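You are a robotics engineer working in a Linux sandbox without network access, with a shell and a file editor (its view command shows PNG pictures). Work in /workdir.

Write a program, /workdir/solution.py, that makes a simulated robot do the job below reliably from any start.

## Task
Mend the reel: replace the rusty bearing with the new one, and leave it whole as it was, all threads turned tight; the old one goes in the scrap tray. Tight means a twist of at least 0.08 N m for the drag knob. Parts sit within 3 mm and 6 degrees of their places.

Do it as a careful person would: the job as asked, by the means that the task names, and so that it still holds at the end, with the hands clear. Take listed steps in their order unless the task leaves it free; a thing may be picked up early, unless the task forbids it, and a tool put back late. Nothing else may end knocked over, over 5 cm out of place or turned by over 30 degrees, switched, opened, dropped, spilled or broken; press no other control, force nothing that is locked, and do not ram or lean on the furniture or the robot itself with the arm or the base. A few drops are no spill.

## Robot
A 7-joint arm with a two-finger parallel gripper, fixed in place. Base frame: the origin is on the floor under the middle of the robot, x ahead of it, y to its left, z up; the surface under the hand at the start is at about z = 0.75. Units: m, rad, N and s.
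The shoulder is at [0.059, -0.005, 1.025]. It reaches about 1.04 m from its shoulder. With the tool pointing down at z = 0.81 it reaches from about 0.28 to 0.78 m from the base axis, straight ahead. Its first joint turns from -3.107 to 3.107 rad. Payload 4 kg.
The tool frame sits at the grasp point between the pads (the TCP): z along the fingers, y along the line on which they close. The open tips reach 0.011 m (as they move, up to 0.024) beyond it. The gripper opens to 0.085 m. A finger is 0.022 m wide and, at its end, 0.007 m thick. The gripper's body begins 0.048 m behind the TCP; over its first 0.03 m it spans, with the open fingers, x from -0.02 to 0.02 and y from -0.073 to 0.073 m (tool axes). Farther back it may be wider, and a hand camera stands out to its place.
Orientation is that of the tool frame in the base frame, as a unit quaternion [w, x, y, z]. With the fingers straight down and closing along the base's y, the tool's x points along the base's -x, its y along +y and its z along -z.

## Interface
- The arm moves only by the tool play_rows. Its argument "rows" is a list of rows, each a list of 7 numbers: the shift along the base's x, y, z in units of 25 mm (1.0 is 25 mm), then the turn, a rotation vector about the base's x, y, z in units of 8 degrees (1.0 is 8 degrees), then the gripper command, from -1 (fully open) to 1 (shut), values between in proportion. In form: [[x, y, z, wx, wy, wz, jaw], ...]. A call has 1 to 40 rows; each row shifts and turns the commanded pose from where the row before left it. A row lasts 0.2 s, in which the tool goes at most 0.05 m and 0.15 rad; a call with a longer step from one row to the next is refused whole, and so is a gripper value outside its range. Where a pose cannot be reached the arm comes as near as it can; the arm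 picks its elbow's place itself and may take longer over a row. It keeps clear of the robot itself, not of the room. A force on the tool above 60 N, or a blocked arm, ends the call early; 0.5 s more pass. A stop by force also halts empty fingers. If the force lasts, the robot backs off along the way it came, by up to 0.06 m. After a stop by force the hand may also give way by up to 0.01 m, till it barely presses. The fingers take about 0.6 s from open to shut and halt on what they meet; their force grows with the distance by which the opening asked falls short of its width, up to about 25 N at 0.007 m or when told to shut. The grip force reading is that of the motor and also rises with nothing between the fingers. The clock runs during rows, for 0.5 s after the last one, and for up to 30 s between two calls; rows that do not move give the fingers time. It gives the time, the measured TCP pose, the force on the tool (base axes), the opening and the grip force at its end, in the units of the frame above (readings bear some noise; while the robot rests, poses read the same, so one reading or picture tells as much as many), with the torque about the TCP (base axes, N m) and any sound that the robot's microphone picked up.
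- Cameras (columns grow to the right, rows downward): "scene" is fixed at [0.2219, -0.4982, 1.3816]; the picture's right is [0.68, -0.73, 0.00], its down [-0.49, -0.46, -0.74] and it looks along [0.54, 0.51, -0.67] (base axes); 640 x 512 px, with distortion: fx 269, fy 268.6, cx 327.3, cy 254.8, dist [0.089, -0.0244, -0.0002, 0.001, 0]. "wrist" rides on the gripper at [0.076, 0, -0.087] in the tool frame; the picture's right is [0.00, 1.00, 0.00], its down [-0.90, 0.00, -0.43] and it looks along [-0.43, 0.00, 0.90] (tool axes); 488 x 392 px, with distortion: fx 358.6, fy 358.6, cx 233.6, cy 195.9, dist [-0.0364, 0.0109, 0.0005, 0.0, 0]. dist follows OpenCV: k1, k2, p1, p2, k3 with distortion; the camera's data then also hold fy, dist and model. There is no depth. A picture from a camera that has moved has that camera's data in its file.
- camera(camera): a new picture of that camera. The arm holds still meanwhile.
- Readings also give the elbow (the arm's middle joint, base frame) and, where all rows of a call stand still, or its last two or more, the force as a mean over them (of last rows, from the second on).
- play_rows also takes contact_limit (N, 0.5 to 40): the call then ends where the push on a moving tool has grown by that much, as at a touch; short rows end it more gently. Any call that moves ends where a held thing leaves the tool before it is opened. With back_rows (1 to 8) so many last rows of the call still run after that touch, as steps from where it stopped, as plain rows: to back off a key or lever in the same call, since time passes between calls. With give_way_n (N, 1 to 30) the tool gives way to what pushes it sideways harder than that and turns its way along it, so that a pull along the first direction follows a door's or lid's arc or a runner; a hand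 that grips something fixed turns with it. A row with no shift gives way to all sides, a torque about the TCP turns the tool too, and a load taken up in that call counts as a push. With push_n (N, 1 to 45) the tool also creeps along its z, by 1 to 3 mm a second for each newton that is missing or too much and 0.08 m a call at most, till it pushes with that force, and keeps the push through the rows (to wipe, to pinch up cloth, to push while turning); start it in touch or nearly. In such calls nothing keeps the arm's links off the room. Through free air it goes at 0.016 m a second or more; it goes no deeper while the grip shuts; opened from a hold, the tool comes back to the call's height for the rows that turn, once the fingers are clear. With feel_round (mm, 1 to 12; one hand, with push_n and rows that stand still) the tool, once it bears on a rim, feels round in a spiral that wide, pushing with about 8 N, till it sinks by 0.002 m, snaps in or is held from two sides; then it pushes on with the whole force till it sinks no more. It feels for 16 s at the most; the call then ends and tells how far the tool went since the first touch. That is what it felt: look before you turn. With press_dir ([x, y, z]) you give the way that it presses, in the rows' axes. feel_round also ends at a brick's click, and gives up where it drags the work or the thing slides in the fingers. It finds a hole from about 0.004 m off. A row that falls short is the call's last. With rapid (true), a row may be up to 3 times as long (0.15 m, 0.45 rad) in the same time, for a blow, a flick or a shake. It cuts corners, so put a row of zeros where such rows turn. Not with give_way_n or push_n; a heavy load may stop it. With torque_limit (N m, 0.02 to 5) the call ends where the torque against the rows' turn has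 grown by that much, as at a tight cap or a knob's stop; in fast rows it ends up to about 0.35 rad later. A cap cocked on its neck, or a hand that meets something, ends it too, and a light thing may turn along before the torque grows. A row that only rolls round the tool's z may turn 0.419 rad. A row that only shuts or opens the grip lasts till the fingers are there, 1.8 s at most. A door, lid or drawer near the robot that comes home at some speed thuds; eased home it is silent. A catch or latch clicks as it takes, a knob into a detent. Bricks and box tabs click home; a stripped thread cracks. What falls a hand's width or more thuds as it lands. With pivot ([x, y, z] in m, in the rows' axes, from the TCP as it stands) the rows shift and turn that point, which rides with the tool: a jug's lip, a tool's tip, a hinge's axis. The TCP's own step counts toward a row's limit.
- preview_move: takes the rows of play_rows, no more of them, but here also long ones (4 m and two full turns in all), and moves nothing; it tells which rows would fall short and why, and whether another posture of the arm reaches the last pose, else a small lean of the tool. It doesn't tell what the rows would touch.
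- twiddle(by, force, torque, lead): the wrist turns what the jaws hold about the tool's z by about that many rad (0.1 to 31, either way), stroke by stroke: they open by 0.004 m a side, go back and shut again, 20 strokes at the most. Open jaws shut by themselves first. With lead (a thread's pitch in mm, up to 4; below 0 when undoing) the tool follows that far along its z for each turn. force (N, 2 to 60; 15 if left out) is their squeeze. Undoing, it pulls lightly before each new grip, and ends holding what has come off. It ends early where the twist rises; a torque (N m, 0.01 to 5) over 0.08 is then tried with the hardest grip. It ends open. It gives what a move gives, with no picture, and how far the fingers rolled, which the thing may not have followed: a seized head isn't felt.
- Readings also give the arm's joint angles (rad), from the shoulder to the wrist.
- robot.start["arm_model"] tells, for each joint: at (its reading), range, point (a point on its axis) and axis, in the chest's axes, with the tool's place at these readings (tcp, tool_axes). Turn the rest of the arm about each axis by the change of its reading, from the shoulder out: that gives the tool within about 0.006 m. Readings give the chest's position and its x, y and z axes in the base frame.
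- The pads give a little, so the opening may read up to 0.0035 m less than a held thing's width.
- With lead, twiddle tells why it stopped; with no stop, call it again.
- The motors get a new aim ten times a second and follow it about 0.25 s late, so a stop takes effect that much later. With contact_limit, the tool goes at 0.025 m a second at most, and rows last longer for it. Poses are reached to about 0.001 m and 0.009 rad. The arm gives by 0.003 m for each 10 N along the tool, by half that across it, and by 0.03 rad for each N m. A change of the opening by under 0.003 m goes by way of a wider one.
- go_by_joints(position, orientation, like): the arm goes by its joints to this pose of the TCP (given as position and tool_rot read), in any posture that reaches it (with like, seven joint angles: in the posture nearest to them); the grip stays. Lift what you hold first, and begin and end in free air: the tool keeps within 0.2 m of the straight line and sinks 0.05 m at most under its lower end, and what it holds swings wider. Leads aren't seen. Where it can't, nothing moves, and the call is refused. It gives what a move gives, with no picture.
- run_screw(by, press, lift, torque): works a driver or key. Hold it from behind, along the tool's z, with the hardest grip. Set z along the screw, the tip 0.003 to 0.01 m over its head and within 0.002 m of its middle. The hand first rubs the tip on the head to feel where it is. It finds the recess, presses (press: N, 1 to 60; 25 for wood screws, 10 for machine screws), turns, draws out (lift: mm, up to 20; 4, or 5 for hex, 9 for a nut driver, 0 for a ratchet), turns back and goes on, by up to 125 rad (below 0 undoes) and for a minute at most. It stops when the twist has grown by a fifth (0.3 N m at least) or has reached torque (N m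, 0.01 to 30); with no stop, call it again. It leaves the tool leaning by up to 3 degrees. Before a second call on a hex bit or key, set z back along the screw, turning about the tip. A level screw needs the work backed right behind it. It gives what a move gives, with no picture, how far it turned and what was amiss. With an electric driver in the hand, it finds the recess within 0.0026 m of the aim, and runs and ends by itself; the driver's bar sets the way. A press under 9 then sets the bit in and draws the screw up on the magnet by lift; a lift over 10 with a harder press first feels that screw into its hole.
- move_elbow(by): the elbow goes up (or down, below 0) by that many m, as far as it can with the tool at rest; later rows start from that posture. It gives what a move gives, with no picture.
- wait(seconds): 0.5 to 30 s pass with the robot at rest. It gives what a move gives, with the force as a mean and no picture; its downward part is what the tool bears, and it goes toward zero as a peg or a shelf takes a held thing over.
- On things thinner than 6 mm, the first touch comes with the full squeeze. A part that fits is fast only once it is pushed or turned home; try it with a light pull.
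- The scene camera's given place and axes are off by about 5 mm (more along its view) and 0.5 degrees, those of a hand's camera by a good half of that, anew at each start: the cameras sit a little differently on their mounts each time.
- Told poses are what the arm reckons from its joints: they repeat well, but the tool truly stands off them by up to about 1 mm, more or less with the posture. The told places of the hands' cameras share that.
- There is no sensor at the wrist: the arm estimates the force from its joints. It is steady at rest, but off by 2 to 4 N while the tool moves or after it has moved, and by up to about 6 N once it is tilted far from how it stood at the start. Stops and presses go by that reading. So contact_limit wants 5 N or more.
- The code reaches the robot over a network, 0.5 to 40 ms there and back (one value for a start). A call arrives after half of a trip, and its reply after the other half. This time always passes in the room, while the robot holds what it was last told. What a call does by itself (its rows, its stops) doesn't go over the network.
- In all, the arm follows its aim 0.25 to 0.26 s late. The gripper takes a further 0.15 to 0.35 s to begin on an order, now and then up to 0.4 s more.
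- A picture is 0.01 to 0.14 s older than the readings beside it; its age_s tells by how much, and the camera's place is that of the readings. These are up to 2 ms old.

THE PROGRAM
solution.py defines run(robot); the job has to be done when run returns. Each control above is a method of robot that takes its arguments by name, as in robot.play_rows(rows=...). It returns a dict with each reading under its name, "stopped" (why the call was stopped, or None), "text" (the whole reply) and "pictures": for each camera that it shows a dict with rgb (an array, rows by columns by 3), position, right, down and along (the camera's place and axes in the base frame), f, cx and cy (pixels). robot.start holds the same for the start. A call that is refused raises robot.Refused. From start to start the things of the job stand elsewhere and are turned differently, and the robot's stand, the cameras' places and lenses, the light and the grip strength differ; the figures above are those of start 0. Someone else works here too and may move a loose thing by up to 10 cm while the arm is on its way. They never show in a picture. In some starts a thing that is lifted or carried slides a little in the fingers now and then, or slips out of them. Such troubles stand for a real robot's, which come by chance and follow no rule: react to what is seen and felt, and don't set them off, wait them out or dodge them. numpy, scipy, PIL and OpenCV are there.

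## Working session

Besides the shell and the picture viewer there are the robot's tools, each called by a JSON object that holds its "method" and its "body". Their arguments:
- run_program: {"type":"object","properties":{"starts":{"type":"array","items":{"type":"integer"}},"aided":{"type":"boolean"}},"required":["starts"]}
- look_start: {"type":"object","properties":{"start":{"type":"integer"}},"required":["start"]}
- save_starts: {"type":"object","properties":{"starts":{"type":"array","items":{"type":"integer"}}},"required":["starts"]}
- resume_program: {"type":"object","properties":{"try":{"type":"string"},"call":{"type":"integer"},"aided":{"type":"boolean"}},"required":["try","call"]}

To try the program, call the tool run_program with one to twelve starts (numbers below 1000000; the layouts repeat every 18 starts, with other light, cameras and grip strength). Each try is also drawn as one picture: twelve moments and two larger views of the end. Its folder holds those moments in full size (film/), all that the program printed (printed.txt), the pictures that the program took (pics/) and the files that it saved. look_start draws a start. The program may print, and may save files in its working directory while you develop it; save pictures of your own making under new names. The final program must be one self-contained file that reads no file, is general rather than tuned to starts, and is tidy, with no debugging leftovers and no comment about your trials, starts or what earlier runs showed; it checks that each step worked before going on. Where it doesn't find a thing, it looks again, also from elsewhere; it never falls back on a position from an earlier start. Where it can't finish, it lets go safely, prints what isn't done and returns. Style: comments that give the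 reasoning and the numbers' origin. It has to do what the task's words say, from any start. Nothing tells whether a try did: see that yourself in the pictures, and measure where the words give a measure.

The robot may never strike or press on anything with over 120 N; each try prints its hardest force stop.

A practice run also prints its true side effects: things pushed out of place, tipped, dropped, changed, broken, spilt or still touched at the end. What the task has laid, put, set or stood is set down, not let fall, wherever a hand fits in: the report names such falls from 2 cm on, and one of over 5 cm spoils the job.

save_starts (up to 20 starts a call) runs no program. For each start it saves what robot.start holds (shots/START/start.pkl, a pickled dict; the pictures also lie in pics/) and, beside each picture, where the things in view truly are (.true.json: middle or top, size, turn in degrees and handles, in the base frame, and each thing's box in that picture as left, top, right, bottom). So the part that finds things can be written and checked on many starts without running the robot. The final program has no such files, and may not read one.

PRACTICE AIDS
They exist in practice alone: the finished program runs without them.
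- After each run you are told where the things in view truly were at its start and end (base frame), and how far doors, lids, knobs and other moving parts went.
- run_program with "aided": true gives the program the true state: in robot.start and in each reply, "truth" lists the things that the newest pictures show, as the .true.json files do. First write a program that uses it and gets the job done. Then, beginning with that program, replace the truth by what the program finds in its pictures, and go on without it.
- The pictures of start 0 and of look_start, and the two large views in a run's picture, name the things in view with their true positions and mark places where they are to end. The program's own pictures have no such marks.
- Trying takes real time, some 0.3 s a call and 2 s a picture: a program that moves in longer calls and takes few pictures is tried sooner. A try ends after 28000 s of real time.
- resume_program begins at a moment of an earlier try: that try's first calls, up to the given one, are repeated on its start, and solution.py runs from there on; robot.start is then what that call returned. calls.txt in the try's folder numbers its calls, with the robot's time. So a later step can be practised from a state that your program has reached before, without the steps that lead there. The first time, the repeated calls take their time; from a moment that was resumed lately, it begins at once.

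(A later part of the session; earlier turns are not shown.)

```bash
cd /workdir && sed -n 760,1200p solution.py
```

```text
    def find_reel(self):
        """Try what the fixed camera suggests, then sweep the table with the hand camera."""
        scene = View(self.robot.camera(camera="scene")["pictures"]["scene"])
        hints = [pose.p[:2] for pose in candidates(scene, REEL, (0.4, 0, MAT), 0.7)[:1]]
        hints += [SHOULDER[:2] + 0.58 * turn("z", angle)[:2, 0] for angle in (0, -30, -60, 30, 60)]
        for hint in hints:
            spot, yaw, z = self.overlook(hint)
            try:
                self.arm.swing_to(spot, z, yaw)
            except self.robot.Refused:
                continue
            view = self.look()
            if self.find(view, REEL):
                self.gains = view.gains
                return view
        raise Failed("the reel is nowhere to be seen")

    def calibrate(self):
        """Find the shaft and the hand camera's mount together, from four sides.

        The camera's error turns with the hand while the reel stays, which parts the two.
        """
        for _ in range(3):
            axis = self.at[REEL].p[:2]
            first = middle_yaw(axis) - 135
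            self.travel(axis, first, MAT + 0.225)
            views = []
            for yaw in first + np.arange(0, 360, 90):
                self.arm.go(dict(yaw=yaw))
                views.append(self.look())
            result = fit(views, self.outlines(REEL), self.at[REEL], LEVEL)
            if result.support.min() > 0.4:
                self.at[REEL], self.mount = result.pose, result.mount
                for view in views:
                    view.camera, view.doubt = view.camera.nudged(self.mount), np.zeros(6)
                return views
            self.search(REEL)
        raise Failed("the reel does not look as it should")

    def chart(self, views):
        """Note where the mat lies, and the large pale things beside it: the leaflet stands there."""
        centre, cell = self.at[REEL].p, 0.004

        def patches(colour, z):
            plans = [view.plan(colour, centre, 0.4, cell, z) for view in views]
            mask = (np.max([seen for seen, _ in plans], axis=0) > 0.5).astype(np.uint8)
            count, labels = cv2.connectedComponents(cv2.morphologyEx(mask, cv2.MORPH_OPEN, np.ones((3, 3))))
            return [plans[0][1][labels == k] for k in range(1, count)]

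        cells = max(patches("blue", MAT), key=len, default=None)
        if cells is None:
            raise Failed("the mat cannot be seen")
        middle, (across, along), angle = cv2.minAreaRect(cells.astype(np.float32))
        self.mat = Pose([*middle, MAT], turn("z", angle + 90 * (along > across)))
        # What is pale on the robot's side of the mat is the floor, seen past the table's edge.
        front = self.mat.R[:2, 1] * np.sign(self.mat.inverse()(SHOULDER)[1])
        pale = [xy for patch in patches("pale", TABLE) if len(patch) * cell ** 2 > 0.004 for xy in patch
                if not within(self.mat, xy, MAT_HALF + 0.005) and (xy - middle) @ front < MAT_HALF[1] + 0.02]
        # Posts on a 12 mm grid, as high as the leaflet.
        grid = np.unique(np.round(np.reshape(pale, (-1, 2)) / 0.012), axis=0) * 0.012
        self.tall = np.array([(*xy, 0.004, TABLE + 0.265) for xy in grid]).reshape(-1, 4)

    def survey(self):
        """Find all that the job needs before anything is touched."""
        overview = self.find_reel()
        views = [overview] + self.calibrate()
        overview.camera, overview.doubt = overview.camera.nudged(self.mount), np.zeros(6)
        self.chart(views)
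        for thing in (TRAY, NEW, KNOB):
            if not any(self.find(view, thing) for view in reversed(views)):
                self.search(thing)


# ---------------------------------------------------------------- the job

HOVER = 0.06            # over the gripping height: the finger tips then clear every loose part
ROOM = 0.008            # around the fingers; enough for the errors of eye and arm together
# A bore takes the shaft from 1.3 mm off, so these aims (hand axes) leave no gaps between them.
AIMS = np.vstack([np.zeros((1, 3)), lathe((1.5, 0), sides=6), lathe((3, 0), sides=12)])
# A bore that bears on the shaft catches at its shoulder; one of these shifts (hand axes) frees it.
WIGGLES = np.array([(0, 0, 0), (0, 1, 0), (0, -1, 0), (1, 0, 0), (-1, 0, 0), (0, 2, 0), (0, -2, 0)]) * 0.0012


class Job(Bench):
    """Takes parts up and puts them where they belong."""

    def __init__(self, robot):
        super().__init__(robot)
        self.wing = None                # the knob's yaw on the reel, as it was found

    # ---- taking a part

    def grip_yaw(self, part, blocked):
        """The yaw with room for the hand that is nearest to the one at the reel.

        The closing fingers turn the knob's wing square from up to 30 degrees off. At any
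        other yaw they hold it by its ends, which only serves to carry it to a better place.
        """
        pose, usual = self.where(part), self.work_yaw()
        if part in self.on_shaft:
            return min(yaws_at(pose.p, pose.yaw, 180), key=lambda y: abs(y - usual)) if part.period else usual
        obstacles, fingers = self.obstacles(without=part), hand_points(part.clear)

        def merit(yaw):     # counted in room: a bad grip is worth 5 mm of it, a way found blocked all
            room = self.room(Pose(pose.p + [0, 0, part.grip], turn("z", yaw))(fingers), obstacles)
            skew = part.period and abs(yaw - nearest(pose.yaw, yaw, part.period))
            return (min(room, ROOM) - np.interp(skew, (0, 30, 45), (0, 0.002, 0.005))
                    - 0.01 * sum(abs(yaw - other) < 25 for other in blocked) - 1e-6 * abs(yaw - usual))

        return max(yaws_at(pose.p, pose.yaw if part.period else usual, 15), key=merit)

    def reach_for(self, part):
        """Bring the open fingers down around a part."""
        def plan():
            pose = self.where(part)
            return pose.p[:2], self.grip_yaw(part, blocked), pose.p[2] + part.grip + HOVER

        arm, blocked = self.arm, []
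        for _ in range(6):
            self.approach(part, plan, part.clear)
            pose, above = self.where(part), arm.aim.p[2]
            lowest = self.ground(part, pose.p) + finger_reach(part.width) + 0.001
            if not arm.lower(max(pose.p[2] + part.grip, lowest)):
                blocked.append(arm.yaw)
            elif part in self.on_shaft:
                return
            elif self.find(self.look(), part) and alike(part, self.where(part), pose, 0.003):
                return          # nobody has moved it meanwhile
            arm.go(dict(z=above, step=0.015))
        raise Failed(f"the fingers do not get round the {part.name}")

    def close_on(self, part, opening=0):
        """Grip, check the width and note how the part sits. The wing is 10 mm thick and 34 long."""
        self.arm.go(dict(opening=opening))
        seen = self.arm.hand.inverse() @ self.where(part)
        by_ends = part is KNOB and part not in self.on_shaft and 0.014 < self.arm.reading["opening"] < 0.039
        if not by_ends and not self.square(part):
            raise Slipped
        self.in_hand = Pose(seen.p * [1, 0, 1], seen.R if by_ends else np.eye(3))

    def square(self, part):
        """Whether the fingers hold the part across its proper width."""
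        return abs(self.arm.reading["opening"] - part.width) < 0.004

    def wiggles(self, back):
        """Tries at moving along the shaft; before each but the first, the hand backs off and shifts."""
        yield
        caught = self.arm.hand
        for shift in WIGGLES:
            self.arm.go(dict(z=self.arm.aim.p[2] + back), dict(xy=caught(shift)[:2]))
            yield

    def fetch(self, part):
        """Grip a part and draw it straight up, clear of any shaft or peg."""
        self.reach_for(part)
        if part is KNOB and part in self.on_shaft:
            self.unscrew()
        else:
            self.close_on(part)
        top = self.at[REEL].p[2] + SHAFT_TIP if part in self.on_shaft else self.where(part).p[2] + PEG
        self.forget(part)
        self.held = part
        # Slowly, for a stop comes a quarter second late, and a hard pull would lift the reel.
        if not any(self.arm.go(dict(z=top + 0.008 - self.in_hand.p[2], step=0.002), contact_limit=8)
                   for _ in self.wiggles(-0.002)):
            raise Failed(f"the {part.name} is stuck")
        self.check_held()

    # ---- the knob's thread

    def thread_left(self):
        """How far the knob has to turn to reach its seat."""
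        return (self.on_shaft[KNOB].p[2] - KNOB.seat) / PITCH * 360

    def take_wing(self, way, opening=0):
        """Swing the open fingers round the wing, and grip it where the wrist can turn farthest that way."""
        knob = self.where(KNOB)
        yaw = min(yaws_at(knob.p, knob.yaw, 180), key=lambda y: way * y)
        self.arm.go(dict(opening=KNOB.clear), dict(xy=knob.p[:2], z=knob.p[2] + KNOB.grip), dict(yaw=yaw))
        self.arm.trim()
        self.close_on(KNOB, opening)

    def wind(self, by, **guards):
        """Turn the gripped knob, up its thread if by > 0; tell whether it went all the way."""
        start, middle = self.arm.yaw, middle_yaw(self.arm.aim.p)
        done = self.arm.go(dict(yaw=np.clip(start + by, middle - 160, middle + 160)), **guards)
        turned = self.arm.yaw - start
        self.on_shaft[KNOB] = self.on_shaft[KNOB] @ Pose([0, 0, PITCH * turned / 360], turn("z", turned))
        return done

    def comes_free(self):
        """Pull lightly: a thread holds the hand back by 2 mm or more of the first 3."""
        arm, z = self.arm, self.arm.aim.p[2]
        arm.go(dict(z=z + 0.003))
        return arm.aim.p[2] - arm.hand.p[2] < 0.0013 and arm.go(dict(z=z + 0.01, step=0.002), contact_limit=6)

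    def unscrew(self):
        """Undo the knob by half turns till it comes free; half as much again as its thread is the limit."""
        if self.wing is None:
            self.wing = self.on_shaft[KNOB].yaw
        while self.thread_left() < 1.5 * THREAD / PITCH * 360:
            self.take_wing(+1)
            self.wind(180)
            if self.comes_free():
                return
        raise Failed("the drag knob does not come off")

    def catch_thread(self):
        """Give the knob its first half turn under a light push, and tell whether the thread took it."""
        self.on_shaft[KNOB] = Pose([0, 0, KNOB.seat + THREAD], turn("z", self.arm.yaw - self.at[REEL].yaw))
        self.arm.go(dict(z=self.arm.aim.p[2] - 0.001))
        self.wind(-180)
        if self.comes_free():
            self.forget(KNOB)
        return KNOB in self.on_shaft

    def tighten(self):
        """Run the knob down, then creep on till its wing pries the fingers apart.

        The arm's torque reading wavers by more than the 0.08 N m that are wanted. But a
        light grip only yields to 0.3 N m or more, by 0.4 mm for each degree: a sure sign.
        """
        while self.thread_left() > 25:      # fast, till 20 degrees short; the limit only guards the thread
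            self.take_wing(-1)
            self.wind(-min(180, self.thread_left() - 20), torque_limit=0.45)
        while self.thread_left() > -360:
            self.take_wing(-1, KNOB.width - 0.003)
            for _ in range(40):     # 120 degrees, which the wrist has left from either end of the wing
                before = self.arm.reading["opening"]
                if not self.wind(-3):
                    raise Failed("the arm was stopped while turning the drag knob")
                if self.arm.reading["opening"] - before > 0.0007 or self.arm.reading["wrist_torque"][2] > 0.6:
                    return
        raise Failed("the drag knob does not come tight")

    # ---- putting a part somewhere

    def touch_down(self, z):
        """Lower the part till it touches, and tell how far over z its underside has stopped."""
        self.arm.lower(z - 0.005 - self.in_hand.p[2])
        self.check_held()
        self.look()
        return (self.arm.hand @ self.in_hand).p[2] - z

    def let_go(self, part, opening):
        """Open, rise and see where the part has been left."""
        arm = self.arm
        self.held = None
        arm.go(dict(opening=opening), dict(z=min(arm.aim.p[2] + HOVER, ceiling(arm.aim.p[:2])), step=0.015))
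        if not self.find(self.look(), part):
            self.search(part)

    def leave(self, opening):
        """Let go of the part where it stands."""
        part = self.held
        self.at[part] = self.arm.hand @ self.in_hand
        self.let_go(part, opening)

    def free_spot(self, part):
        """The place on the mat, and the yaw, that leave most room, up to 20 mm, around hand and part."""
        axis, usual = self.at[REEL].p[:2], self.work_yaw()
        body, obstacles = hand_points(part.clear, part, Pose([0, 0, -part.grip])), self.obstacles()
        if NEW in self.at:      # the fingers will want to get at it
            obstacles = np.vstack([obstacles, [*self.at[NEW].p[:2], NEW.clear / 2 + 0.005, MAT + 0.048]])
        if part is KNOB and SPOOL in self.on_shaft:     # the spool needs more room, so it chooses first
            obstacles = np.vstack([obstacles, [*self.free_spot(SPOOL)[0], SPOOL.clear / 2, MAT + 0.048]])
        half = MAT_HALF - part.bulk[0, 2]
        options = []
        for x in np.linspace(-half[0], half[0], 33):
            for y in np.linspace(-half[1], half[1], 19):
                xy = self.mat(np.array([x, y, 0]))[:2]
                # Shun the leaflet, under which the hand could not fetch a part that gets moved.
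                # After that, a short way and a small turn of the wrist are worth a few mm of room.
                cost = 0.15 * (0.15 - np.linalg.norm(self.tall[:, :2] - xy, axis=1).min(initial=0.15))
                cost += 0.03 * np.linalg.norm(xy - axis)
                for yaw in yaws_at(xy, usual, 90 if part.period else 360):
                    hand = Pose([*xy, MAT + part.grip], turn("z", yaw))
                    room = min(self.room(hand(body), obstacles), *(half - np.abs([x, y])) * 1.5, 0.02,
                               ceiling(xy) - (MAT + SHAFT_TIP + part.grip))
                    options.append((room - cost - 3e-5 * abs(yaw - usual), xy, yaw))
        return max(options, key=lambda option: option[0])[1:]

    def park(self):
        """Stand the part on the mat."""
        part = self.held
        for last_try in (False, True):
            self.travel(*self.free_spot(part), MAT + 0.035 - self.in_hand.p[2])
            self.look()
            if self.touch_down(MAT) < 0.006 or last_try:
                break
            # Either it hangs lower than it seems, or something has been put there meanwhile.
            self.travel(*self.overlook(self.at[REEL].p[:2]))
            view = self.look()
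            for thing in list(self.at):
                self.find(view, thing)
        self.leave(min(part.clear, self.arm.reading["opening"] + 0.02))

    def in_tray(self, part):
        return within(self.at[TRAY], self.where(part).p, TRAY_INSIDE)

    def scrap(self):
        """Set the old bearing down in the tray, with the fingers square to its sides."""
        def plan():
            tray, usual = self.at[TRAY], self.work_yaw()
            body, obstacles = self.body(0.025), self.obstacles(without=TRAY)
            options = [(tray(np.array([x, 0, TRAY_FLOOR + finger_reach(0)])), yaw)
                       for x in (0, -0.007, 0.007) for yaw in yaws_at(tray.p, tray.yaw, 90)]
            tcp, yaw = max(options, key=lambda option: (
                min(self.room(Pose(option[0], turn("z", option[1]))(body), obstacles), ROOM),
                -abs(option[1] - usual)))
            return tcp[:2], yaw, tcp[2] + 0.11      # from this high the fingers hide none of the tray

        for _ in range(4):
            self.approach(TRAY, plan)
            # The finger tips reach 4 mm below the bearing, and touch first.
            if self.touch_down(self.at[TRAY].p[2] + TRAY_FLOOR) < 0.009:
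                self.leave(0.025)       # any wider, and the fingers would wedge in the tray
                if not self.in_tray(OLD):
                    raise Slipped
                return
        raise Failed("the old bearing does not get down into the tray")

    def refit(self):
        """Slide the part down the shaft to its seat; screw the knob on."""
        part = self.held
        rest = part.seat + THREAD * (part is KNOB)

        def plan():
            reel, yaw = self.at[REEL], self.work_yaw()
            if part is KNOB:    # it comes tight after whole turns, and then stands as it did
                yaw = max(yaws_at(reel.p, reel.yaw + self.wing, 180))
            tcp = reel.p + [0, 0, SHAFT_TIP + MARGIN] + turn("z", yaw) @ (aim - self.in_hand.p)
            return tcp[:2], yaw, tcp[2]

        for aim in AIMS:    # a part counts as home within the task's 3 mm
            if self.square(part):
                self.approach(REEL, plan)
            if self.askew or not self.square(part):     # it would jam: stand it down and grip it anew
                self.park()
                raise Slipped
            for _ in self.wiggles(0.002):
                gap = self.touch_down(self.at[REEL].p[2] + rest)
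                if not 0.003 < gap < SHAFT_TIP - rest - 0.002:      # it is home, or has missed the shaft
                    break
            if self.catch_thread() if part is KNOB else gap < 0.003:
                break
        else:
            raise Failed(f"the {part.name} does not go on the shaft")
        if aim.any():       # the part now marks the shaft better than the pictures did
            self.at[REEL].p[:2] = self.arm.hand(self.in_hand.p)[:2]
        self.held = None
        if part is KNOB:
            self.tighten()
        else:
            self.on_shaft[part] = Pose([0, 0, rest])
        self.let_go(part, part.clear)
        if part not in self.on_shaft or self.on_shaft[part].p[2] > part.seat + 0.003:
            raise Slipped

    # ---- the whole

    def move(self, part, put):
        """Take a part and put it away; if it is lost on the way, find it and begin again."""
        for _ in range(5):
            try:
                self.fetch(part)
                put()
                return
            except Slipped:
                self.held = None
                self.arm.rest(1.5)      # it may still be rolling
                self.arm.go(dict(opening=part.clear))
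                self.search(part)
                if part is OLD and self.in_tray(part):
                    return
        raise Failed(f"the {part.name} keeps slipping")

    def withdraw(self):
        """Put down what is still held, and take the hand away from the work."""
        mishaps = (Failed, self.robot.Refused)
        with suppress(*mishaps):
            if self.held:
                self.park()
        with suppress(*mishaps):
            if self.held:       # there was no way to a free place, so it goes on whatever is below
                self.arm.lower(TABLE + finger_reach(0))
        with suppress(*mishaps):
            self.held = None
            self.arm.go(dict(opening=max(self.arm.opening, self.arm.reading["opening"] + 0.004)))
            if REEL in self.at:
                self.travel(*self.overlook(self.at[REEL].p[:2]))


def run(robot):
    job = Job(robot)
    steps = [("take the drag knob off", KNOB, job.park),
             ("take the spool off", SPOOL, job.park),
             ("put the rusty bearing in the tray", OLD, job.scrap),
             ("fit the new bearing", NEW, job.refit),
             ("put the spool back", SPOOL, job.refit),
             ("screw the drag knob tight", KNOB, job.refit)]
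    try:
        job.survey()
        while steps:
            job.move(*steps[0][1:])
            steps.pop(0)
        print("The reel is mended, and the rusty bearing lies in the tray.")
    except (Failed, robot.Refused) as why:
        print(f"Stopped, because {why}. Not done: {'; '.join(step[0] for step in steps)}.")
    job.withdraw()
```

{"method": "run_program", "body": {"starts": [5000,5001,5002,5003,5004,5005,5006,5007,5008,5009,5010,5011], "aided": false}}

```text
start 5000: the program ran to its end; ended at 417 s after 187 calls; force stops 0; side effects: none; picture: runs/040_start5000/film.png
truly, at the start (base frame, m): new bearing middle [0.66, -0.185, 0.771], turned -90.0 degrees; reel spool middle [0.625, -0.32, 0.89], turned -90.0 degrees; drag knob middle [0.625, -0.32, 0.927], turned -90.0 degrees; scrap tray top [0.56, -0.455, 0.764], turned -90.0 degrees
truly, at the end (base frame, m): reel spool middle [0.624, -0.319, 0.89], turned -90.0 degrees; drag knob middle [0.624, -0.32, 0.927], turned -90.0 degrees; rusty bearing middle [0.561, -0.452, 0.767], turned -89.0 degrees; scrap tray top [0.561, -0.455, 0.764], turned -90.0 degrees; fishing reel middle [0.638, -0.316, 0.842], turned -90.0 degrees; reel work board middle [0.615, -0.32, 0.761], turned -90.0 degrees; scrap tray middle [0.561, -0.455, 0.768], turned -90.0 degrees; scale hook middle [0.781, -0.333, 0.757], turned to -0.1 degrees (shut -100.0, open 100.0)
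truly, parts that move: scale hook turns from -100 (shut) to 100 (open) degrees: -0.1 at the start, -0.1 to -0.1 on the way, -0.1 at the end; battery lid turns from 0 (shut) to 120 (open) degrees: -0 at the start, -0 to -0 on the way, -0 at the end; scale power button slides from 0 (shut) to 2 (open) mm: -0 at the start, -0 to -0 on the way, -0 at the end; scale zero button slides from 0 (shut) to 2 (open) mm: -0 at the start, -0 to -0 on the way, -0 at the end; scale unit button slides from 0 (shut) to 2 (open) mm: -0 at the start, -0 to -0 on the way, -0 at the end; scale ring turns from -100 (shut) to 100 (open) degrees: 15.1 at the start, 15.1 to 15.1 on the way, 15.1 at the end; load stem slides from -1 (shut) to 6 (open) mm: -0 at the start, -0 to -0 on the way, -0 at the end; battery lid catch turns from 0 (shut) to 30 (open) degrees: -0 at the start, -0 to -0 on the way, -0 at the end
The reel is mended, and the rusty bearing lies in the tray.

start 5001: the program ran to its end; ended at 409 s after 191 calls; force stops 0; side effects: none; picture: runs/040_start5001/film.png
truly, at the start (base frame, m): new bearing middle [0.66, -0.135, 0.771], turned -90.0 degrees; reel spool middle [0.625, -0.27, 0.89], turned -90.0 degrees; drag knob middle [0.625, -0.27, 0.927], turned -90.0 degrees; scrap tray top [0.56, -0.405, 0.764], turned -90.0 degrees
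truly, at the end (base frame, m): reel spool middle [0.626, -0.27, 0.89], turned -90.0 degrees; drag knob middle [0.625, -0.27, 0.927], turned 89.0 degrees; rusty bearing middle [0.561, -0.405, 0.767], turned -90.0 degrees; scrap tray top [0.561, -0.405, 0.764], turned -90.0 degrees; fishing reel middle [0.639, -0.267, 0.842], turned -90.0 degrees; reel work board middle [0.615, -0.27, 0.761], turned -90.0 degrees; scrap tray middle [0.561, -0.405, 0.768], turned -90.0 degrees; scale hook middle [0.781, -0.283, 0.757], turned to -0.1 degrees (shut -100.0, open 100.0)
truly, parts that move: battery lid turns from 0 (shut) to 120 (open) degrees: -0 at the start, -0 to -0 on the way, -0 at the end; scale hook turns from -100 (shut) to 100 (open) degrees: -0.1 at the start, -0.1 to -0.1 on the way, -0.1 at the end; scale power button slides from 0 (shut) to 2 (open) mm: -0 at the start, -0 to -0 on the way, -0 at the end; scale zero button slides from 0 (shut) to 2 (open) mm: -0 at the start, -0 to -0 on the way, -0 at the end; scale unit button slides from 0 (shut) to 2 (open) mm: -0 at the start, -0 to -0 on the way, -0 at the end; scale ring turns from -100 (shut) to 100 (open) degrees: 15.1 at the start, 15.1 to 15.1 on the way, 15.1 at the end; load stem slides from -1 (shut) to 6 (open) mm: -0 at the start, -0 to -0 on the way, -0 at the end; battery lid catch turns from 0 (shut) to 30 (open) degrees: -0 at the start, -0 to -0 on the way, -0 at the end
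The reel is mended, and the rusty bearing lies in the tray.

start 5002: the program ran to its end; ended at 405 s after 198 calls; force stops 0; side effects: none; picture: runs/040_start5002/film.png
truly, at the start (base frame, m): new bearing middle [0.56, -0.185, 0.771], turned -90.0 degrees; reel spool middle [0.525, -0.32, 0.89], turned -90.0 degrees; drag knob middle [0.525, -0.32, 0.927], turned -90.0 degrees; scrap tray top [0.46, -0.455, 0.764], turned -90.0 degrees; fishing reel middle [0.539, -0.316, 0.842], turned -90.0 degrees; reel work board middle [0.515, -0.32, 0.761], turned -90.0 degrees; scrap tray middle [0.46, -0.455, 0.768], turned -90.0 degrees; scale hook middle [0.681, -0.333, 0.757], turned to -0.1 degrees (shut -100.0, open 100.0)
truly, at the end (base frame, m): reel spool middle [0.526, -0.319, 0.89], turned -90.0 degrees; drag knob middle [0.526, -0.32, 0.927], turned -90.0 degrees; rusty bearing middle [0.461, -0.454, 0.767], turned -89.0 degrees; scrap tray top [0.461, -0.455, 0.764], turned -90.0 degrees; fishing reel middle [0.54, -0.316, 0.842], turned -90.0 degrees; reel work board middle [0.516, -0.32, 0.761], turned -90.0 degrees; scrap tray middle [0.461, -0.455, 0.768], turned -90.0 degrees; scale hook middle [0.681, -0.333, 0.757], turned to -0.1 degrees (shut -100.0, open 100.0)
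truly, parts that move: scale hook turns from -100 (shut) to 100 (open) degrees: -0.1 at the start, -0.1 to -0.1 on the way, -0.1 at the end; battery lid turns from 0 (shut) to 120 (open) degrees: -0 at the start, -0 to -0 on the way, -0 at the end; scale power button slides from 0 (shut) to 2 (open) mm: -0 at the start, -0 to -0 on the way, -0 at the end; scale zero button slides from 0 (shut) to 2 (open) mm: -0 at the start, -0 to -0 on the way, -0 at the end; scale unit button slides from 0 (shut) to 2 (open) mm: -0 at the start, -0 to -0 on the way, -0 at the end; scale ring turns from -100 (shut) to 100 (open) degrees: 15.1 at the start, 15.1 to 15.1 on the way, 15.1 at the end; load stem slides from -1 (shut) to 6 (open) mm: -0 at the start, -0 to -0 on the way, -0 at the end; battery lid catch turns from 0 (shut) to 30 (open) degrees: -0 at the start, -0 to -0 on the way, -0 at the end
The reel is mended, and the rusty bearing lies in the tray.

start 5003: the program ran to its end; ended at 423 s after 195 calls; force stops 0; side effects: none; picture: runs/040_start5003/film.png
truly, at the start (base frame, m): new bearing middle [0.66, -0.185, 0.771], turned -90.0 degrees; reel spool middle [0.625, -0.32, 0.89], turned -90.0 degrees; drag knob middle [0.625, -0.32, 0.927], turned -90.0 degrees; scrap tray top [0.56, -0.455, 0.764], turned -90.0 degrees; fishing reel middle [0.639, -0.317, 0.842], turned -90.0 degrees; reel work board middle [0.615, -0.32, 0.761], turned -90.0 degrees
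truly, at the end (base frame, m): reel spool middle [0.624, -0.32, 0.89], turned -90.0 degrees; drag knob middle [0.624, -0.321, 0.927], turned 90.0 degrees; rusty bearing middle [0.557, -0.454, 0.767], turned -90.0 degrees; scrap tray top [0.559, -0.456, 0.764], turned -90.0 degrees; fishing reel middle [0.638, -0.317, 0.842], turned -90.0 degrees; reel work board middle [0.614, -0.321, 0.761], turned -90.0 degrees; scrap tray middle [0.559, -0.456, 0.768], turned -90.0 degrees; scale hook middle [0.781, -0.333, 0.757], turned to -0.1 degrees (shut -100.0, open 100.0)
truly, parts that move: scale hook turns from -100 (shut) to 100 (open) degrees: -0.1 at the start, -0.1 to -0.1 on the way, -0.1 at the end; battery lid turns from 0 (shut) to 120 (open) degrees: -0 at the start, -0 to -0 on the way, -0 at the end; scale power button slides from 0 (shut) to 2 (open) mm: -0 at the start, -0 to -0 on the way, -0 at the end; scale zero button slides from 0 (shut) to 2 (open) mm: -0 at the start, -0 to -0 on the way, -0 at the end; scale unit button slides from 0 (shut) to 2 (open) mm: -0 at the start, -0 to -0 on the way, -0 at the end; scale ring turns from -100 (shut) to 100 (open) degrees: 15.1 at the start, 15.1 to 15.1 on the way, 15.1 at the end; load stem slides from -1 (shut) to 6 (open) mm: -0 at the start, -0 to -0 on the way, -0 at the end; battery lid catch turns from 0 (shut) to 30 (open) degrees: -0 at the start, -0 to -0 on the way, -0 at the end
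The reel is mended, and the rusty bearing lies in the tray.

start 5004: the program ran to its end; ended at 405 s after 187 calls; force stops 0; side effects: none; picture: runs/040_start5004/film.png
truly, at the start (base frame, m): new bearing middle [0.66, -0.135, 0.771], turned -90.0 degrees; reel spool middle [0.625, -0.27, 0.89], turned -90.0 degrees; drag knob middle [0.625, -0.27, 0.927], turned -90.0 degrees; scrap tray top [0.56, -0.405, 0.764], turned -90.0 degrees
truly, at the end (base frame, m): reel spool middle [0.625, -0.269, 0.89], turned -90.0 degrees; drag knob middle [0.625, -0.27, 0.927], turned -90.0 degrees; rusty bearing middle [0.56, -0.404, 0.767], turned -90.0 degrees; scrap tray top [0.56, -0.405, 0.764], turned -90.0 degrees; fishing reel middle [0.639, -0.266, 0.842], turned -90.0 degrees; reel work board middle [0.615, -0.27, 0.761], turned -90.0 degrees; scrap tray middle [0.56, -0.405, 0.768], turned -90.0 degrees; scale hook middle [0.781, -0.283, 0.757], turned to -0.1 degrees (shut -100.0, open 100.0)
truly, parts that move: scale hook turns from -100 (shut) to 100 (open) degrees: -0.1 at the start, -0.1 to -0.1 on the way, -0.1 at the end; battery lid turns from 0 (shut) to 120 (open) degrees: -0 at the start, -0 to -0 on the way, -0 at the end; scale power button slides from 0 (shut) to 2 (open) mm: -0 at the start, -0 to -0 on the way, -0 at the end; scale zero button slides from 0 (shut) to 2 (open) mm: -0 at the start, -0 to -0 on the way, -0 at the end; scale unit button slides from 0 (shut) to 2 (open) mm: -0 at the start, -0 to -0 on the way, -0 at the end; scale ring turns from -100 (shut) to 100 (open) degrees: 15.1 at the start, 15.1 to 15.1 on the way, 15.1 at the end; load stem slides from -1 (shut) to 6 (open) mm: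 -0 at the start, -0 to -0 on the way, -0 at the end; battery lid catch turns from 0 (shut) to 30 (open) degrees: -0 at the start, -0 to -0 on the way, -0 at the end
The reel is mended, and the rusty bearing lies in the tray.

start 5005: the program ran to its end; ended at 311 s after 151 calls; force stops 0; side effects: reel spool on the floor; picture: runs/040_start5005/film.png
truly, at the start (base frame, m): new bearing middle [0.61, -0.235, 0.771], turned -90.0 degrees; reel spool middle [0.575, -0.37, 0.89], turned -90.0 degrees; drag knob middle [0.575, -0.37, 0.927], turned -90.0 degrees; scrap tray top [0.51, -0.505, 0.764], turned -90.0 degrees
truly, at the end (base frame, m): new bearing middle [0.575, -0.37, 0.879], turned -126.0 degrees; drag knob middle [0.559, -0.249, 0.773], turned 1.0 degrees; rusty bearing middle [0.51, -0.503, 0.767], turned -90.0 degrees; scrap tray top [0.51, -0.506, 0.764], turned -90.0 degrees; fishing reel middle [0.589, -0.367, 0.842], turned -90.0 degrees; reel work board middle [0.565, -0.37, 0.761], turned -90.0 degrees; scrap tray middle [0.51, -0.506, 0.768], turned -90.0 degrees; scale hook middle [0.731, -0.383, 0.757], turned to -0.1 degrees (shut -100.0, open 100.0)
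truly, parts that move: scale hook turns from -100 (shut) to 100 (open) degrees: -0.1 at the start, -0.1 to -0.1 on the way, -0.1 at the end; battery lid turns from 0 (shut) to 120 (open) degrees: -0 at the start, -0 to -0 on the way, -0 at the end; scale power button slides from 0 (shut) to 2 (open) mm: -0 at the start, -0 to -0 on the way, -0 at the end; scale zero button slides from 0 (shut) to 2 (open) mm: -0 at the start, -0 to -0 on the way, -0 at the end; scale unit button slides from 0 (shut) to 2 (open) mm: -0 at the start, -0 to -0 on the way, -0 at the end; load stem slides from -1 (shut) to 6 (open) mm: -0 at the start, -0 to -0 on the way, -0 at the end; battery lid catch turns from 0 (shut) to 30 (open) degrees: -0 at the start, -0 to -0 on the way, -0 at the end; scale ring turns from -100 (shut) to 100 (open) degrees: 15.1 at the start, 15.1 to 15.1 on the way, 15.1 at the end
Stopped, because the spool is nowhere to be seen. Not done: put the spool back; screw the drag knob tight.

start 5006: the program ran to its end; ended at 448 s after 214 calls; force stops 0; side effects: none; picture: runs/040_start5006/film.png
truly, at the start (base frame, m): new bearing middle [0.51, -0.135, 0.771], turned -90.0 degrees; reel spool middle [0.475, -0.27, 0.89], turned -90.0 degrees; drag knob middle [0.475, -0.27, 0.927], turned -90.0 degrees; scrap tray top [0.41, -0.405, 0.764], turned -90.0 degrees; fishing reel middle [0.489, -0.267, 0.842], turned -90.0 degrees; scrap tray middle [0.41, -0.405, 0.768], turned -90.0 degrees
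truly, at the end (base frame, m): reel spool middle [0.475, -0.269, 0.89], turned -90.0 degrees; drag knob middle [0.475, -0.269, 0.927], turned -91.0 degrees; rusty bearing middle [0.41, -0.403, 0.767], turned -90.0 degrees; scrap tray top [0.41, -0.405, 0.764], turned -90.0 degrees; fishing reel middle [0.489, -0.266, 0.842], turned -90.0 degrees; reel work board middle [0.465, -0.27, 0.761], turned -90.0 degrees; scrap tray middle [0.41, -0.405, 0.768], turned -90.0 degrees; scale hook middle [0.631, -0.283, 0.757], turned to -0.1 degrees (shut -100.0, open 100.0)
truly, parts that move: scale hook turns from -100 (shut) to 100 (open) degrees: -0.1 at the start, -0.1 to -0.1 on the way, -0.1 at the end; battery lid turns from 0 (shut) to 120 (open) degrees: -0 at the start, -0 to -0 on the way, -0 at the end; scale power button slides from 0 (shut) to 2 (open) mm: -0 at the start, -0 to -0 on the way, -0 at the end; scale zero button slides from 0 (shut) to 2 (open) mm: -0 at the start, -0 to -0 on the way, -0 at the end; scale unit button slides from 0 (shut) to 2 (open) mm: -0 at the start, -0 to -0 on the way, -0 at the end; scale ring turns from -100 (shut) to 100 (open) degrees: 15.1 at the start, 15.1 to 15.1 on the way, 15.1 at the end; load stem slides from -1 (shut) to 6 (open) mm: -0 at the start, -0 to -0 on the way, -0 at the end; battery lid catch turns from 0 (shut) to 30 (open) degrees: -0 at the start, -0 to -0 on the way, -0 at the end
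The reel is mended, and the rusty bearing lies in the tray.

start 5007: the program ran to its end; ended at 392 s after 188 calls; force stops 0; side effects: none; picture: runs/040_start5007/film.png
truly, at the start (base frame, m): new bearing middle [0.56, -0.235, 0.771], turned -90.0 degrees; reel spool middle [0.525, -0.37, 0.89], turned -90.0 degrees; drag knob middle [0.525, -0.37, 0.927], turned -90.0 degrees; scrap tray top [0.46, -0.505, 0.764], turned -90.0 degrees; fishing reel middle [0.539, -0.367, 0.842], turned -90.0 degrees; reel work board middle [0.515, -0.37, 0.761], turned -90.0 degrees
truly, at the end (base frame, m): reel spool middle [0.526, -0.37, 0.89], turned -90.0 degrees; drag knob middle [0.526, -0.37, 0.927], turned -90.0 degrees; rusty bearing middle [0.461, -0.505, 0.767], turned -90.0 degrees; scrap tray top [0.46, -0.505, 0.764], turned -90.0 degrees; fishing reel middle [0.54, -0.367, 0.842], turned -90.0 degrees; reel work board middle [0.516, -0.37, 0.761], turned -90.0 degrees; scrap tray middle [0.46, -0.505, 0.768], turned -90.0 degrees; scale hook middle [0.681, -0.383, 0.757], turned to -0.1 degrees (shut -100.0, open 100.0); battery lid middle [0.75, -0.385, 0.778], turned to -0.0 degrees (shut 0.0, open 120.0)
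truly, parts that move: scale hook turns from -100 (shut) to 100 (open) degrees: -0.1 at the start, -0.1 to -0.1 on the way, -0.1 at the end; battery lid turns from 0 (shut) to 120 (open) degrees: -0 at the start, -0 to -0 on the way, -0 at the end; scale power button slides from 0 (shut) to 2 (open) mm: -0 at the start, -0 to -0 on the way, -0 at the end; scale zero button slides from 0 (shut) to 2 (open) mm: -0 at the start, -0 to -0 on the way, -0 at the end; scale unit button slides from 0 (shut) to 2 (open) mm: -0 at the start, -0 to -0 on the way, -0 at the end; load stem slides from -1 (shut) to 6 (open) mm: -0 at the start, -0 to -0 on the way, -0 at the end; battery lid catch turns from 0 (shut) to 30 (open) degrees: -0 at the start, -0 to -0 on the way, -0 at the end; scale ring turns from -100 (shut) to 100 (open) degrees: 15.1 at the start, 15.1 to 15.1 on the way, 15.1 at the end
The reel is mended, and the rusty bearing lies in the tray.

start 5008: the program ran to its end; ended at 395 s after 190 calls; force stops 0; side effects: none; picture: runs/040_start5008/film.png
truly, at the start (base frame, m): new bearing middle [0.56, -0.235, 0.771], turned -90.0 degrees; reel spool middle [0.525, -0.37, 0.89], turned -90.0 degrees; drag knob middle [0.525, -0.37, 0.927], turned -90.0 degrees; scrap tray top [0.46, -0.505, 0.764], turned -90.0 degrees
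truly, at the end (base frame, m): reel spool middle [0.525, -0.37, 0.89], turned -90.0 degrees; drag knob middle [0.524, -0.37, 0.927], turned -90.0 degrees; rusty bearing middle [0.459, -0.504, 0.767], turned -91.0 degrees; scrap tray top [0.459, -0.505, 0.764], turned -90.0 degrees; fishing reel middle [0.538, -0.366, 0.842], turned -90.0 degrees; reel work board middle [0.515, -0.37, 0.761], turned -90.0 degrees; scrap tray middle [0.459, -0.505, 0.768], turned -90.0 degrees; scale hook middle [0.681, -0.383, 0.757], turned to -0.1 degrees (shut -100.0, open 100.0); battery lid middle [0.75, -0.385, 0.778], turned to -0.0 degrees (shut 0.0, open 120.0)
truly, parts that move: scale hook turns from -100 (shut) to 100 (open) degrees: -0.1 at the start, -0.1 to -0.1 on the way, -0.1 at the end; battery lid turns from 0 (shut) to 120 (open) degrees: -0 at the start, -0 to -0 on the way, -0 at the end; scale power button slides from 0 (shut) to 2 (open) mm: -0 at the start, -0 to -0 on the way, -0 at the end; scale zero button slides from 0 (shut) to 2 (open) mm: -0 at the start, -0 to -0 on the way, -0 at the end; scale unit button slides from 0 (shut) to 2 (open) mm: -0 at the start, -0 to -0 on the way, -0 at the end; load stem slides from -1 (shut) to 6 (open) mm: -0 at the start, -0 to -0 on the way, -0 at the end; battery lid catch turns from 0 (shut) to 30 (open) degrees: -0 at the start, -0 to -0 on the way, -0 at the end; scale ring turns from -100 (shut) to 100 (open) degrees: 15.1 at the start, 15.1 to 15.1 on the way, 15.1 at the end
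The reel is mended, and the rusty bearing lies in the tray.

start 5009: the program ran to its end; ended at 440 s after 197 calls; force stops 0; side effects: none; picture: runs/040_start5009/film.png
truly, at the start (base frame, m): new bearing middle [0.66, -0.235, 0.771], turned -90.0 degrees; reel spool middle [0.625, -0.37, 0.89], turned -90.0 degrees; drag knob middle [0.625, -0.37, 0.927], turned -90.0 degrees; scrap tray top [0.56, -0.505, 0.764], turned -90.0 degrees
truly, at the end (base frame, m): reel spool middle [0.625, -0.37, 0.89], turned -90.0 degrees; drag knob middle [0.625, -0.371, 0.927], turned -90.0 degrees; rusty bearing middle [0.56, -0.505, 0.767], turned -90.0 degrees; scrap tray top [0.56, -0.505, 0.764], turned -90.0 degrees; fishing reel middle [0.639, -0.367, 0.842], turned -90.0 degrees; reel work board middle [0.615, -0.37, 0.761], turned -90.0 degrees; scrap tray middle [0.56, -0.505, 0.768], turned -90.0 degrees; scale hook middle [0.781, -0.383, 0.757], turned to -0.1 degrees (shut -100.0, open 100.0); battery lid middle [0.85, -0.384, 0.778], turned to -0.0 degrees (shut 0.0, open 120.0)
truly, parts that move: scale hook turns from -100 (shut) to 100 (open) degrees: -0.1 at the start, -0.1 to -0.1 on the way, -0.1 at the end; battery lid turns from 0 (shut) to 120 (open) degrees: -0 at the start, -0 to -0 on the way, -0 at the end; scale power button slides from 0 (shut) to 2 (open) mm: -0 at the start, -0 to -0 on the way, -0 at the end; scale zero button slides from 0 (shut) to 2 (open) mm: -0 at the start, -0 to -0 on the way, -0 at the end; scale unit button slides from 0 (shut) to 2 (open) mm: -0 at the start, -0 to -0 on the way, -0 at the end; scale ring turns from -100 (shut) to 100 (open) degrees: 15.1 at the start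, 15.1 to 15.1 on the way, 15.1 at the end; load stem slides from -1 (shut) to 6 (open) mm: -0 at the start, -0 to -0 on the way, -0 at the end; battery lid catch turns from 0 (shut) to 30 (open) degrees: -0 at the start, -0 to -0 on the way, -0 at the end
The reel is mended, and the rusty bearing lies in the tray.

start 5010: the program ran to its end; ended at 411 s after 187 calls; force stops 0; side effects: none; picture: runs/040_start5010/film.png
truly, at the start (base frame, m): new bearing middle [0.61, -0.285, 0.771], turned -90.0 degrees; reel spool middle [0.575, -0.42, 0.89], turned -90.0 degrees; drag knob middle [0.575, -0.42, 0.927], turned -90.0 degrees; scrap tray top [0.51, -0.555, 0.764], turned -90.0 degrees
truly, at the end (base frame, m): reel spool middle [0.575, -0.42, 0.89], turned -90.0 degrees; drag knob middle [0.575, -0.42, 0.927], turned -90.0 degrees; rusty bearing middle [0.511, -0.555, 0.767], turned -90.0 degrees; scrap tray top [0.51, -0.555, 0.764], turned -90.0 degrees; fishing reel middle [0.589, -0.417, 0.842], turned -90.0 degrees; reel work board middle [0.565, -0.42, 0.761], turned -90.0 degrees; scrap tray middle [0.51, -0.555, 0.768], turned -90.0 degrees; scale hook middle [0.731, -0.433, 0.757], turned to -0.1 degrees (shut -100.0, open 100.0); battery lid middle [0.8, -0.435, 0.778], turned to -0.0 degrees (shut 0.0, open 120.0)
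truly, parts that move: scale hook turns from -100 (shut) to 100 (open) degrees: -0.1 at the start, -0.1 to -0.1 on the way, -0.1 at the end; battery lid turns from 0 (shut) to 120 (open) degrees: -0 at the start, -0 to -0 on the way, -0 at the end; scale power button slides from 0 (shut) to 2 (open) mm: -0 at the start, -0 to -0 on the way, -0 at the end; scale zero button slides from 0 (shut) to 2 (open) mm: -0 at the start, -0 to -0 on the way, -0 at the end; scale unit button slides from 0 (shut) to 2 (open) mm: -0 at the start, -0 to -0 on the way, -0 at the end; scale ring turns from -100 (shut) to 100 (open) degrees: 15.1 at the start, 15.1 to 15.1 on the way, 15.1 at the end; load stem slides from -1 (shut) to 6 (open) mm: -0 at the start, -0 to -0 on the way, -0 at the end; battery lid catch turns from 0 (shut) to 30 (open) degrees: -0 at the start, -0 to -0 on the way, -0 at the end
The reel is mended, and the rusty bearing lies in the tray.

start 5011: the program ran to its end; ended at 404 s after 195 calls; force stops 0; side effects: none; picture: runs/040_start5011/film.png
truly, at the start (base frame, m): new bearing middle [0.56, -0.135, 0.771], turned -90.0 degrees; reel spool middle [0.525, -0.27, 0.89], turned -90.0 degrees; drag knob middle [0.525, -0.27, 0.927], turned -90.0 degrees; scrap tray top [0.46, -0.405, 0.764], turned -90.0 degrees; fishing reel middle [0.539, -0.267, 0.842], turned -90.0 degrees; scrap tray middle [0.46, -0.405, 0.768], turned -90.0 degrees; reel work board middle [0.515, -0.27, 0.761], turned -90.0 degrees
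truly, at the end (base frame, m): reel spool middle [0.524, -0.27, 0.89], turned -90.0 degrees; drag knob middle [0.524, -0.27, 0.927], turned 90.0 degrees; rusty bearing middle [0.46, -0.404, 0.767], turned -91.0 degrees; scrap tray top [0.46, -0.405, 0.764], turned -90.0 degrees; fishing reel middle [0.538, -0.267, 0.842], turned -90.0 degrees; reel work board middle [0.515, -0.27, 0.761], turned -90.0 degrees; scrap tray middle [0.46, -0.405, 0.768], turned -90.0 degrees; scale hook middle [0.681, -0.283, 0.757], turned to -0.1 degrees (shut -100.0, open 100.0)
truly, parts that move: scale hook turns from -100 (shut) to 100 (open) degrees: -0.1 at the start, -0.1 to -0.1 on the way, -0.1 at the end; battery lid turns from 0 (shut) to 120 (open) degrees: -0 at the start, -0 to -0 on the way, -0 at the end; scale zero button slides from 0 (shut) to 2 (open) mm: -0 at the start, -0 to -0 on the way, -0 at the end; scale power button slides from 0 (shut) to 2 (open) mm: -0 at the start, -0 to -0 on the way, -0 at the end; scale unit button slides from 0 (shut) to 2 (open) mm: -0 at the start, -0 to -0 on the way, -0 at the end; scale ring turns from -100 (shut) to 100 (open) degrees: 15.1 at the start, 15.1 to 15.1 on the way, 15.1 at the end; load stem slides from -1 (shut) to 6 (open) mm: -0 at the start, -0 to -0 on the way, -0 at the end; battery lid catch turns from 0 (shut) to 30 (open) degrees: -0 at the start, -0 to -0 on the way, -0 at the end
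The reel is mended, and the rusty bearing lies in the tray.
```

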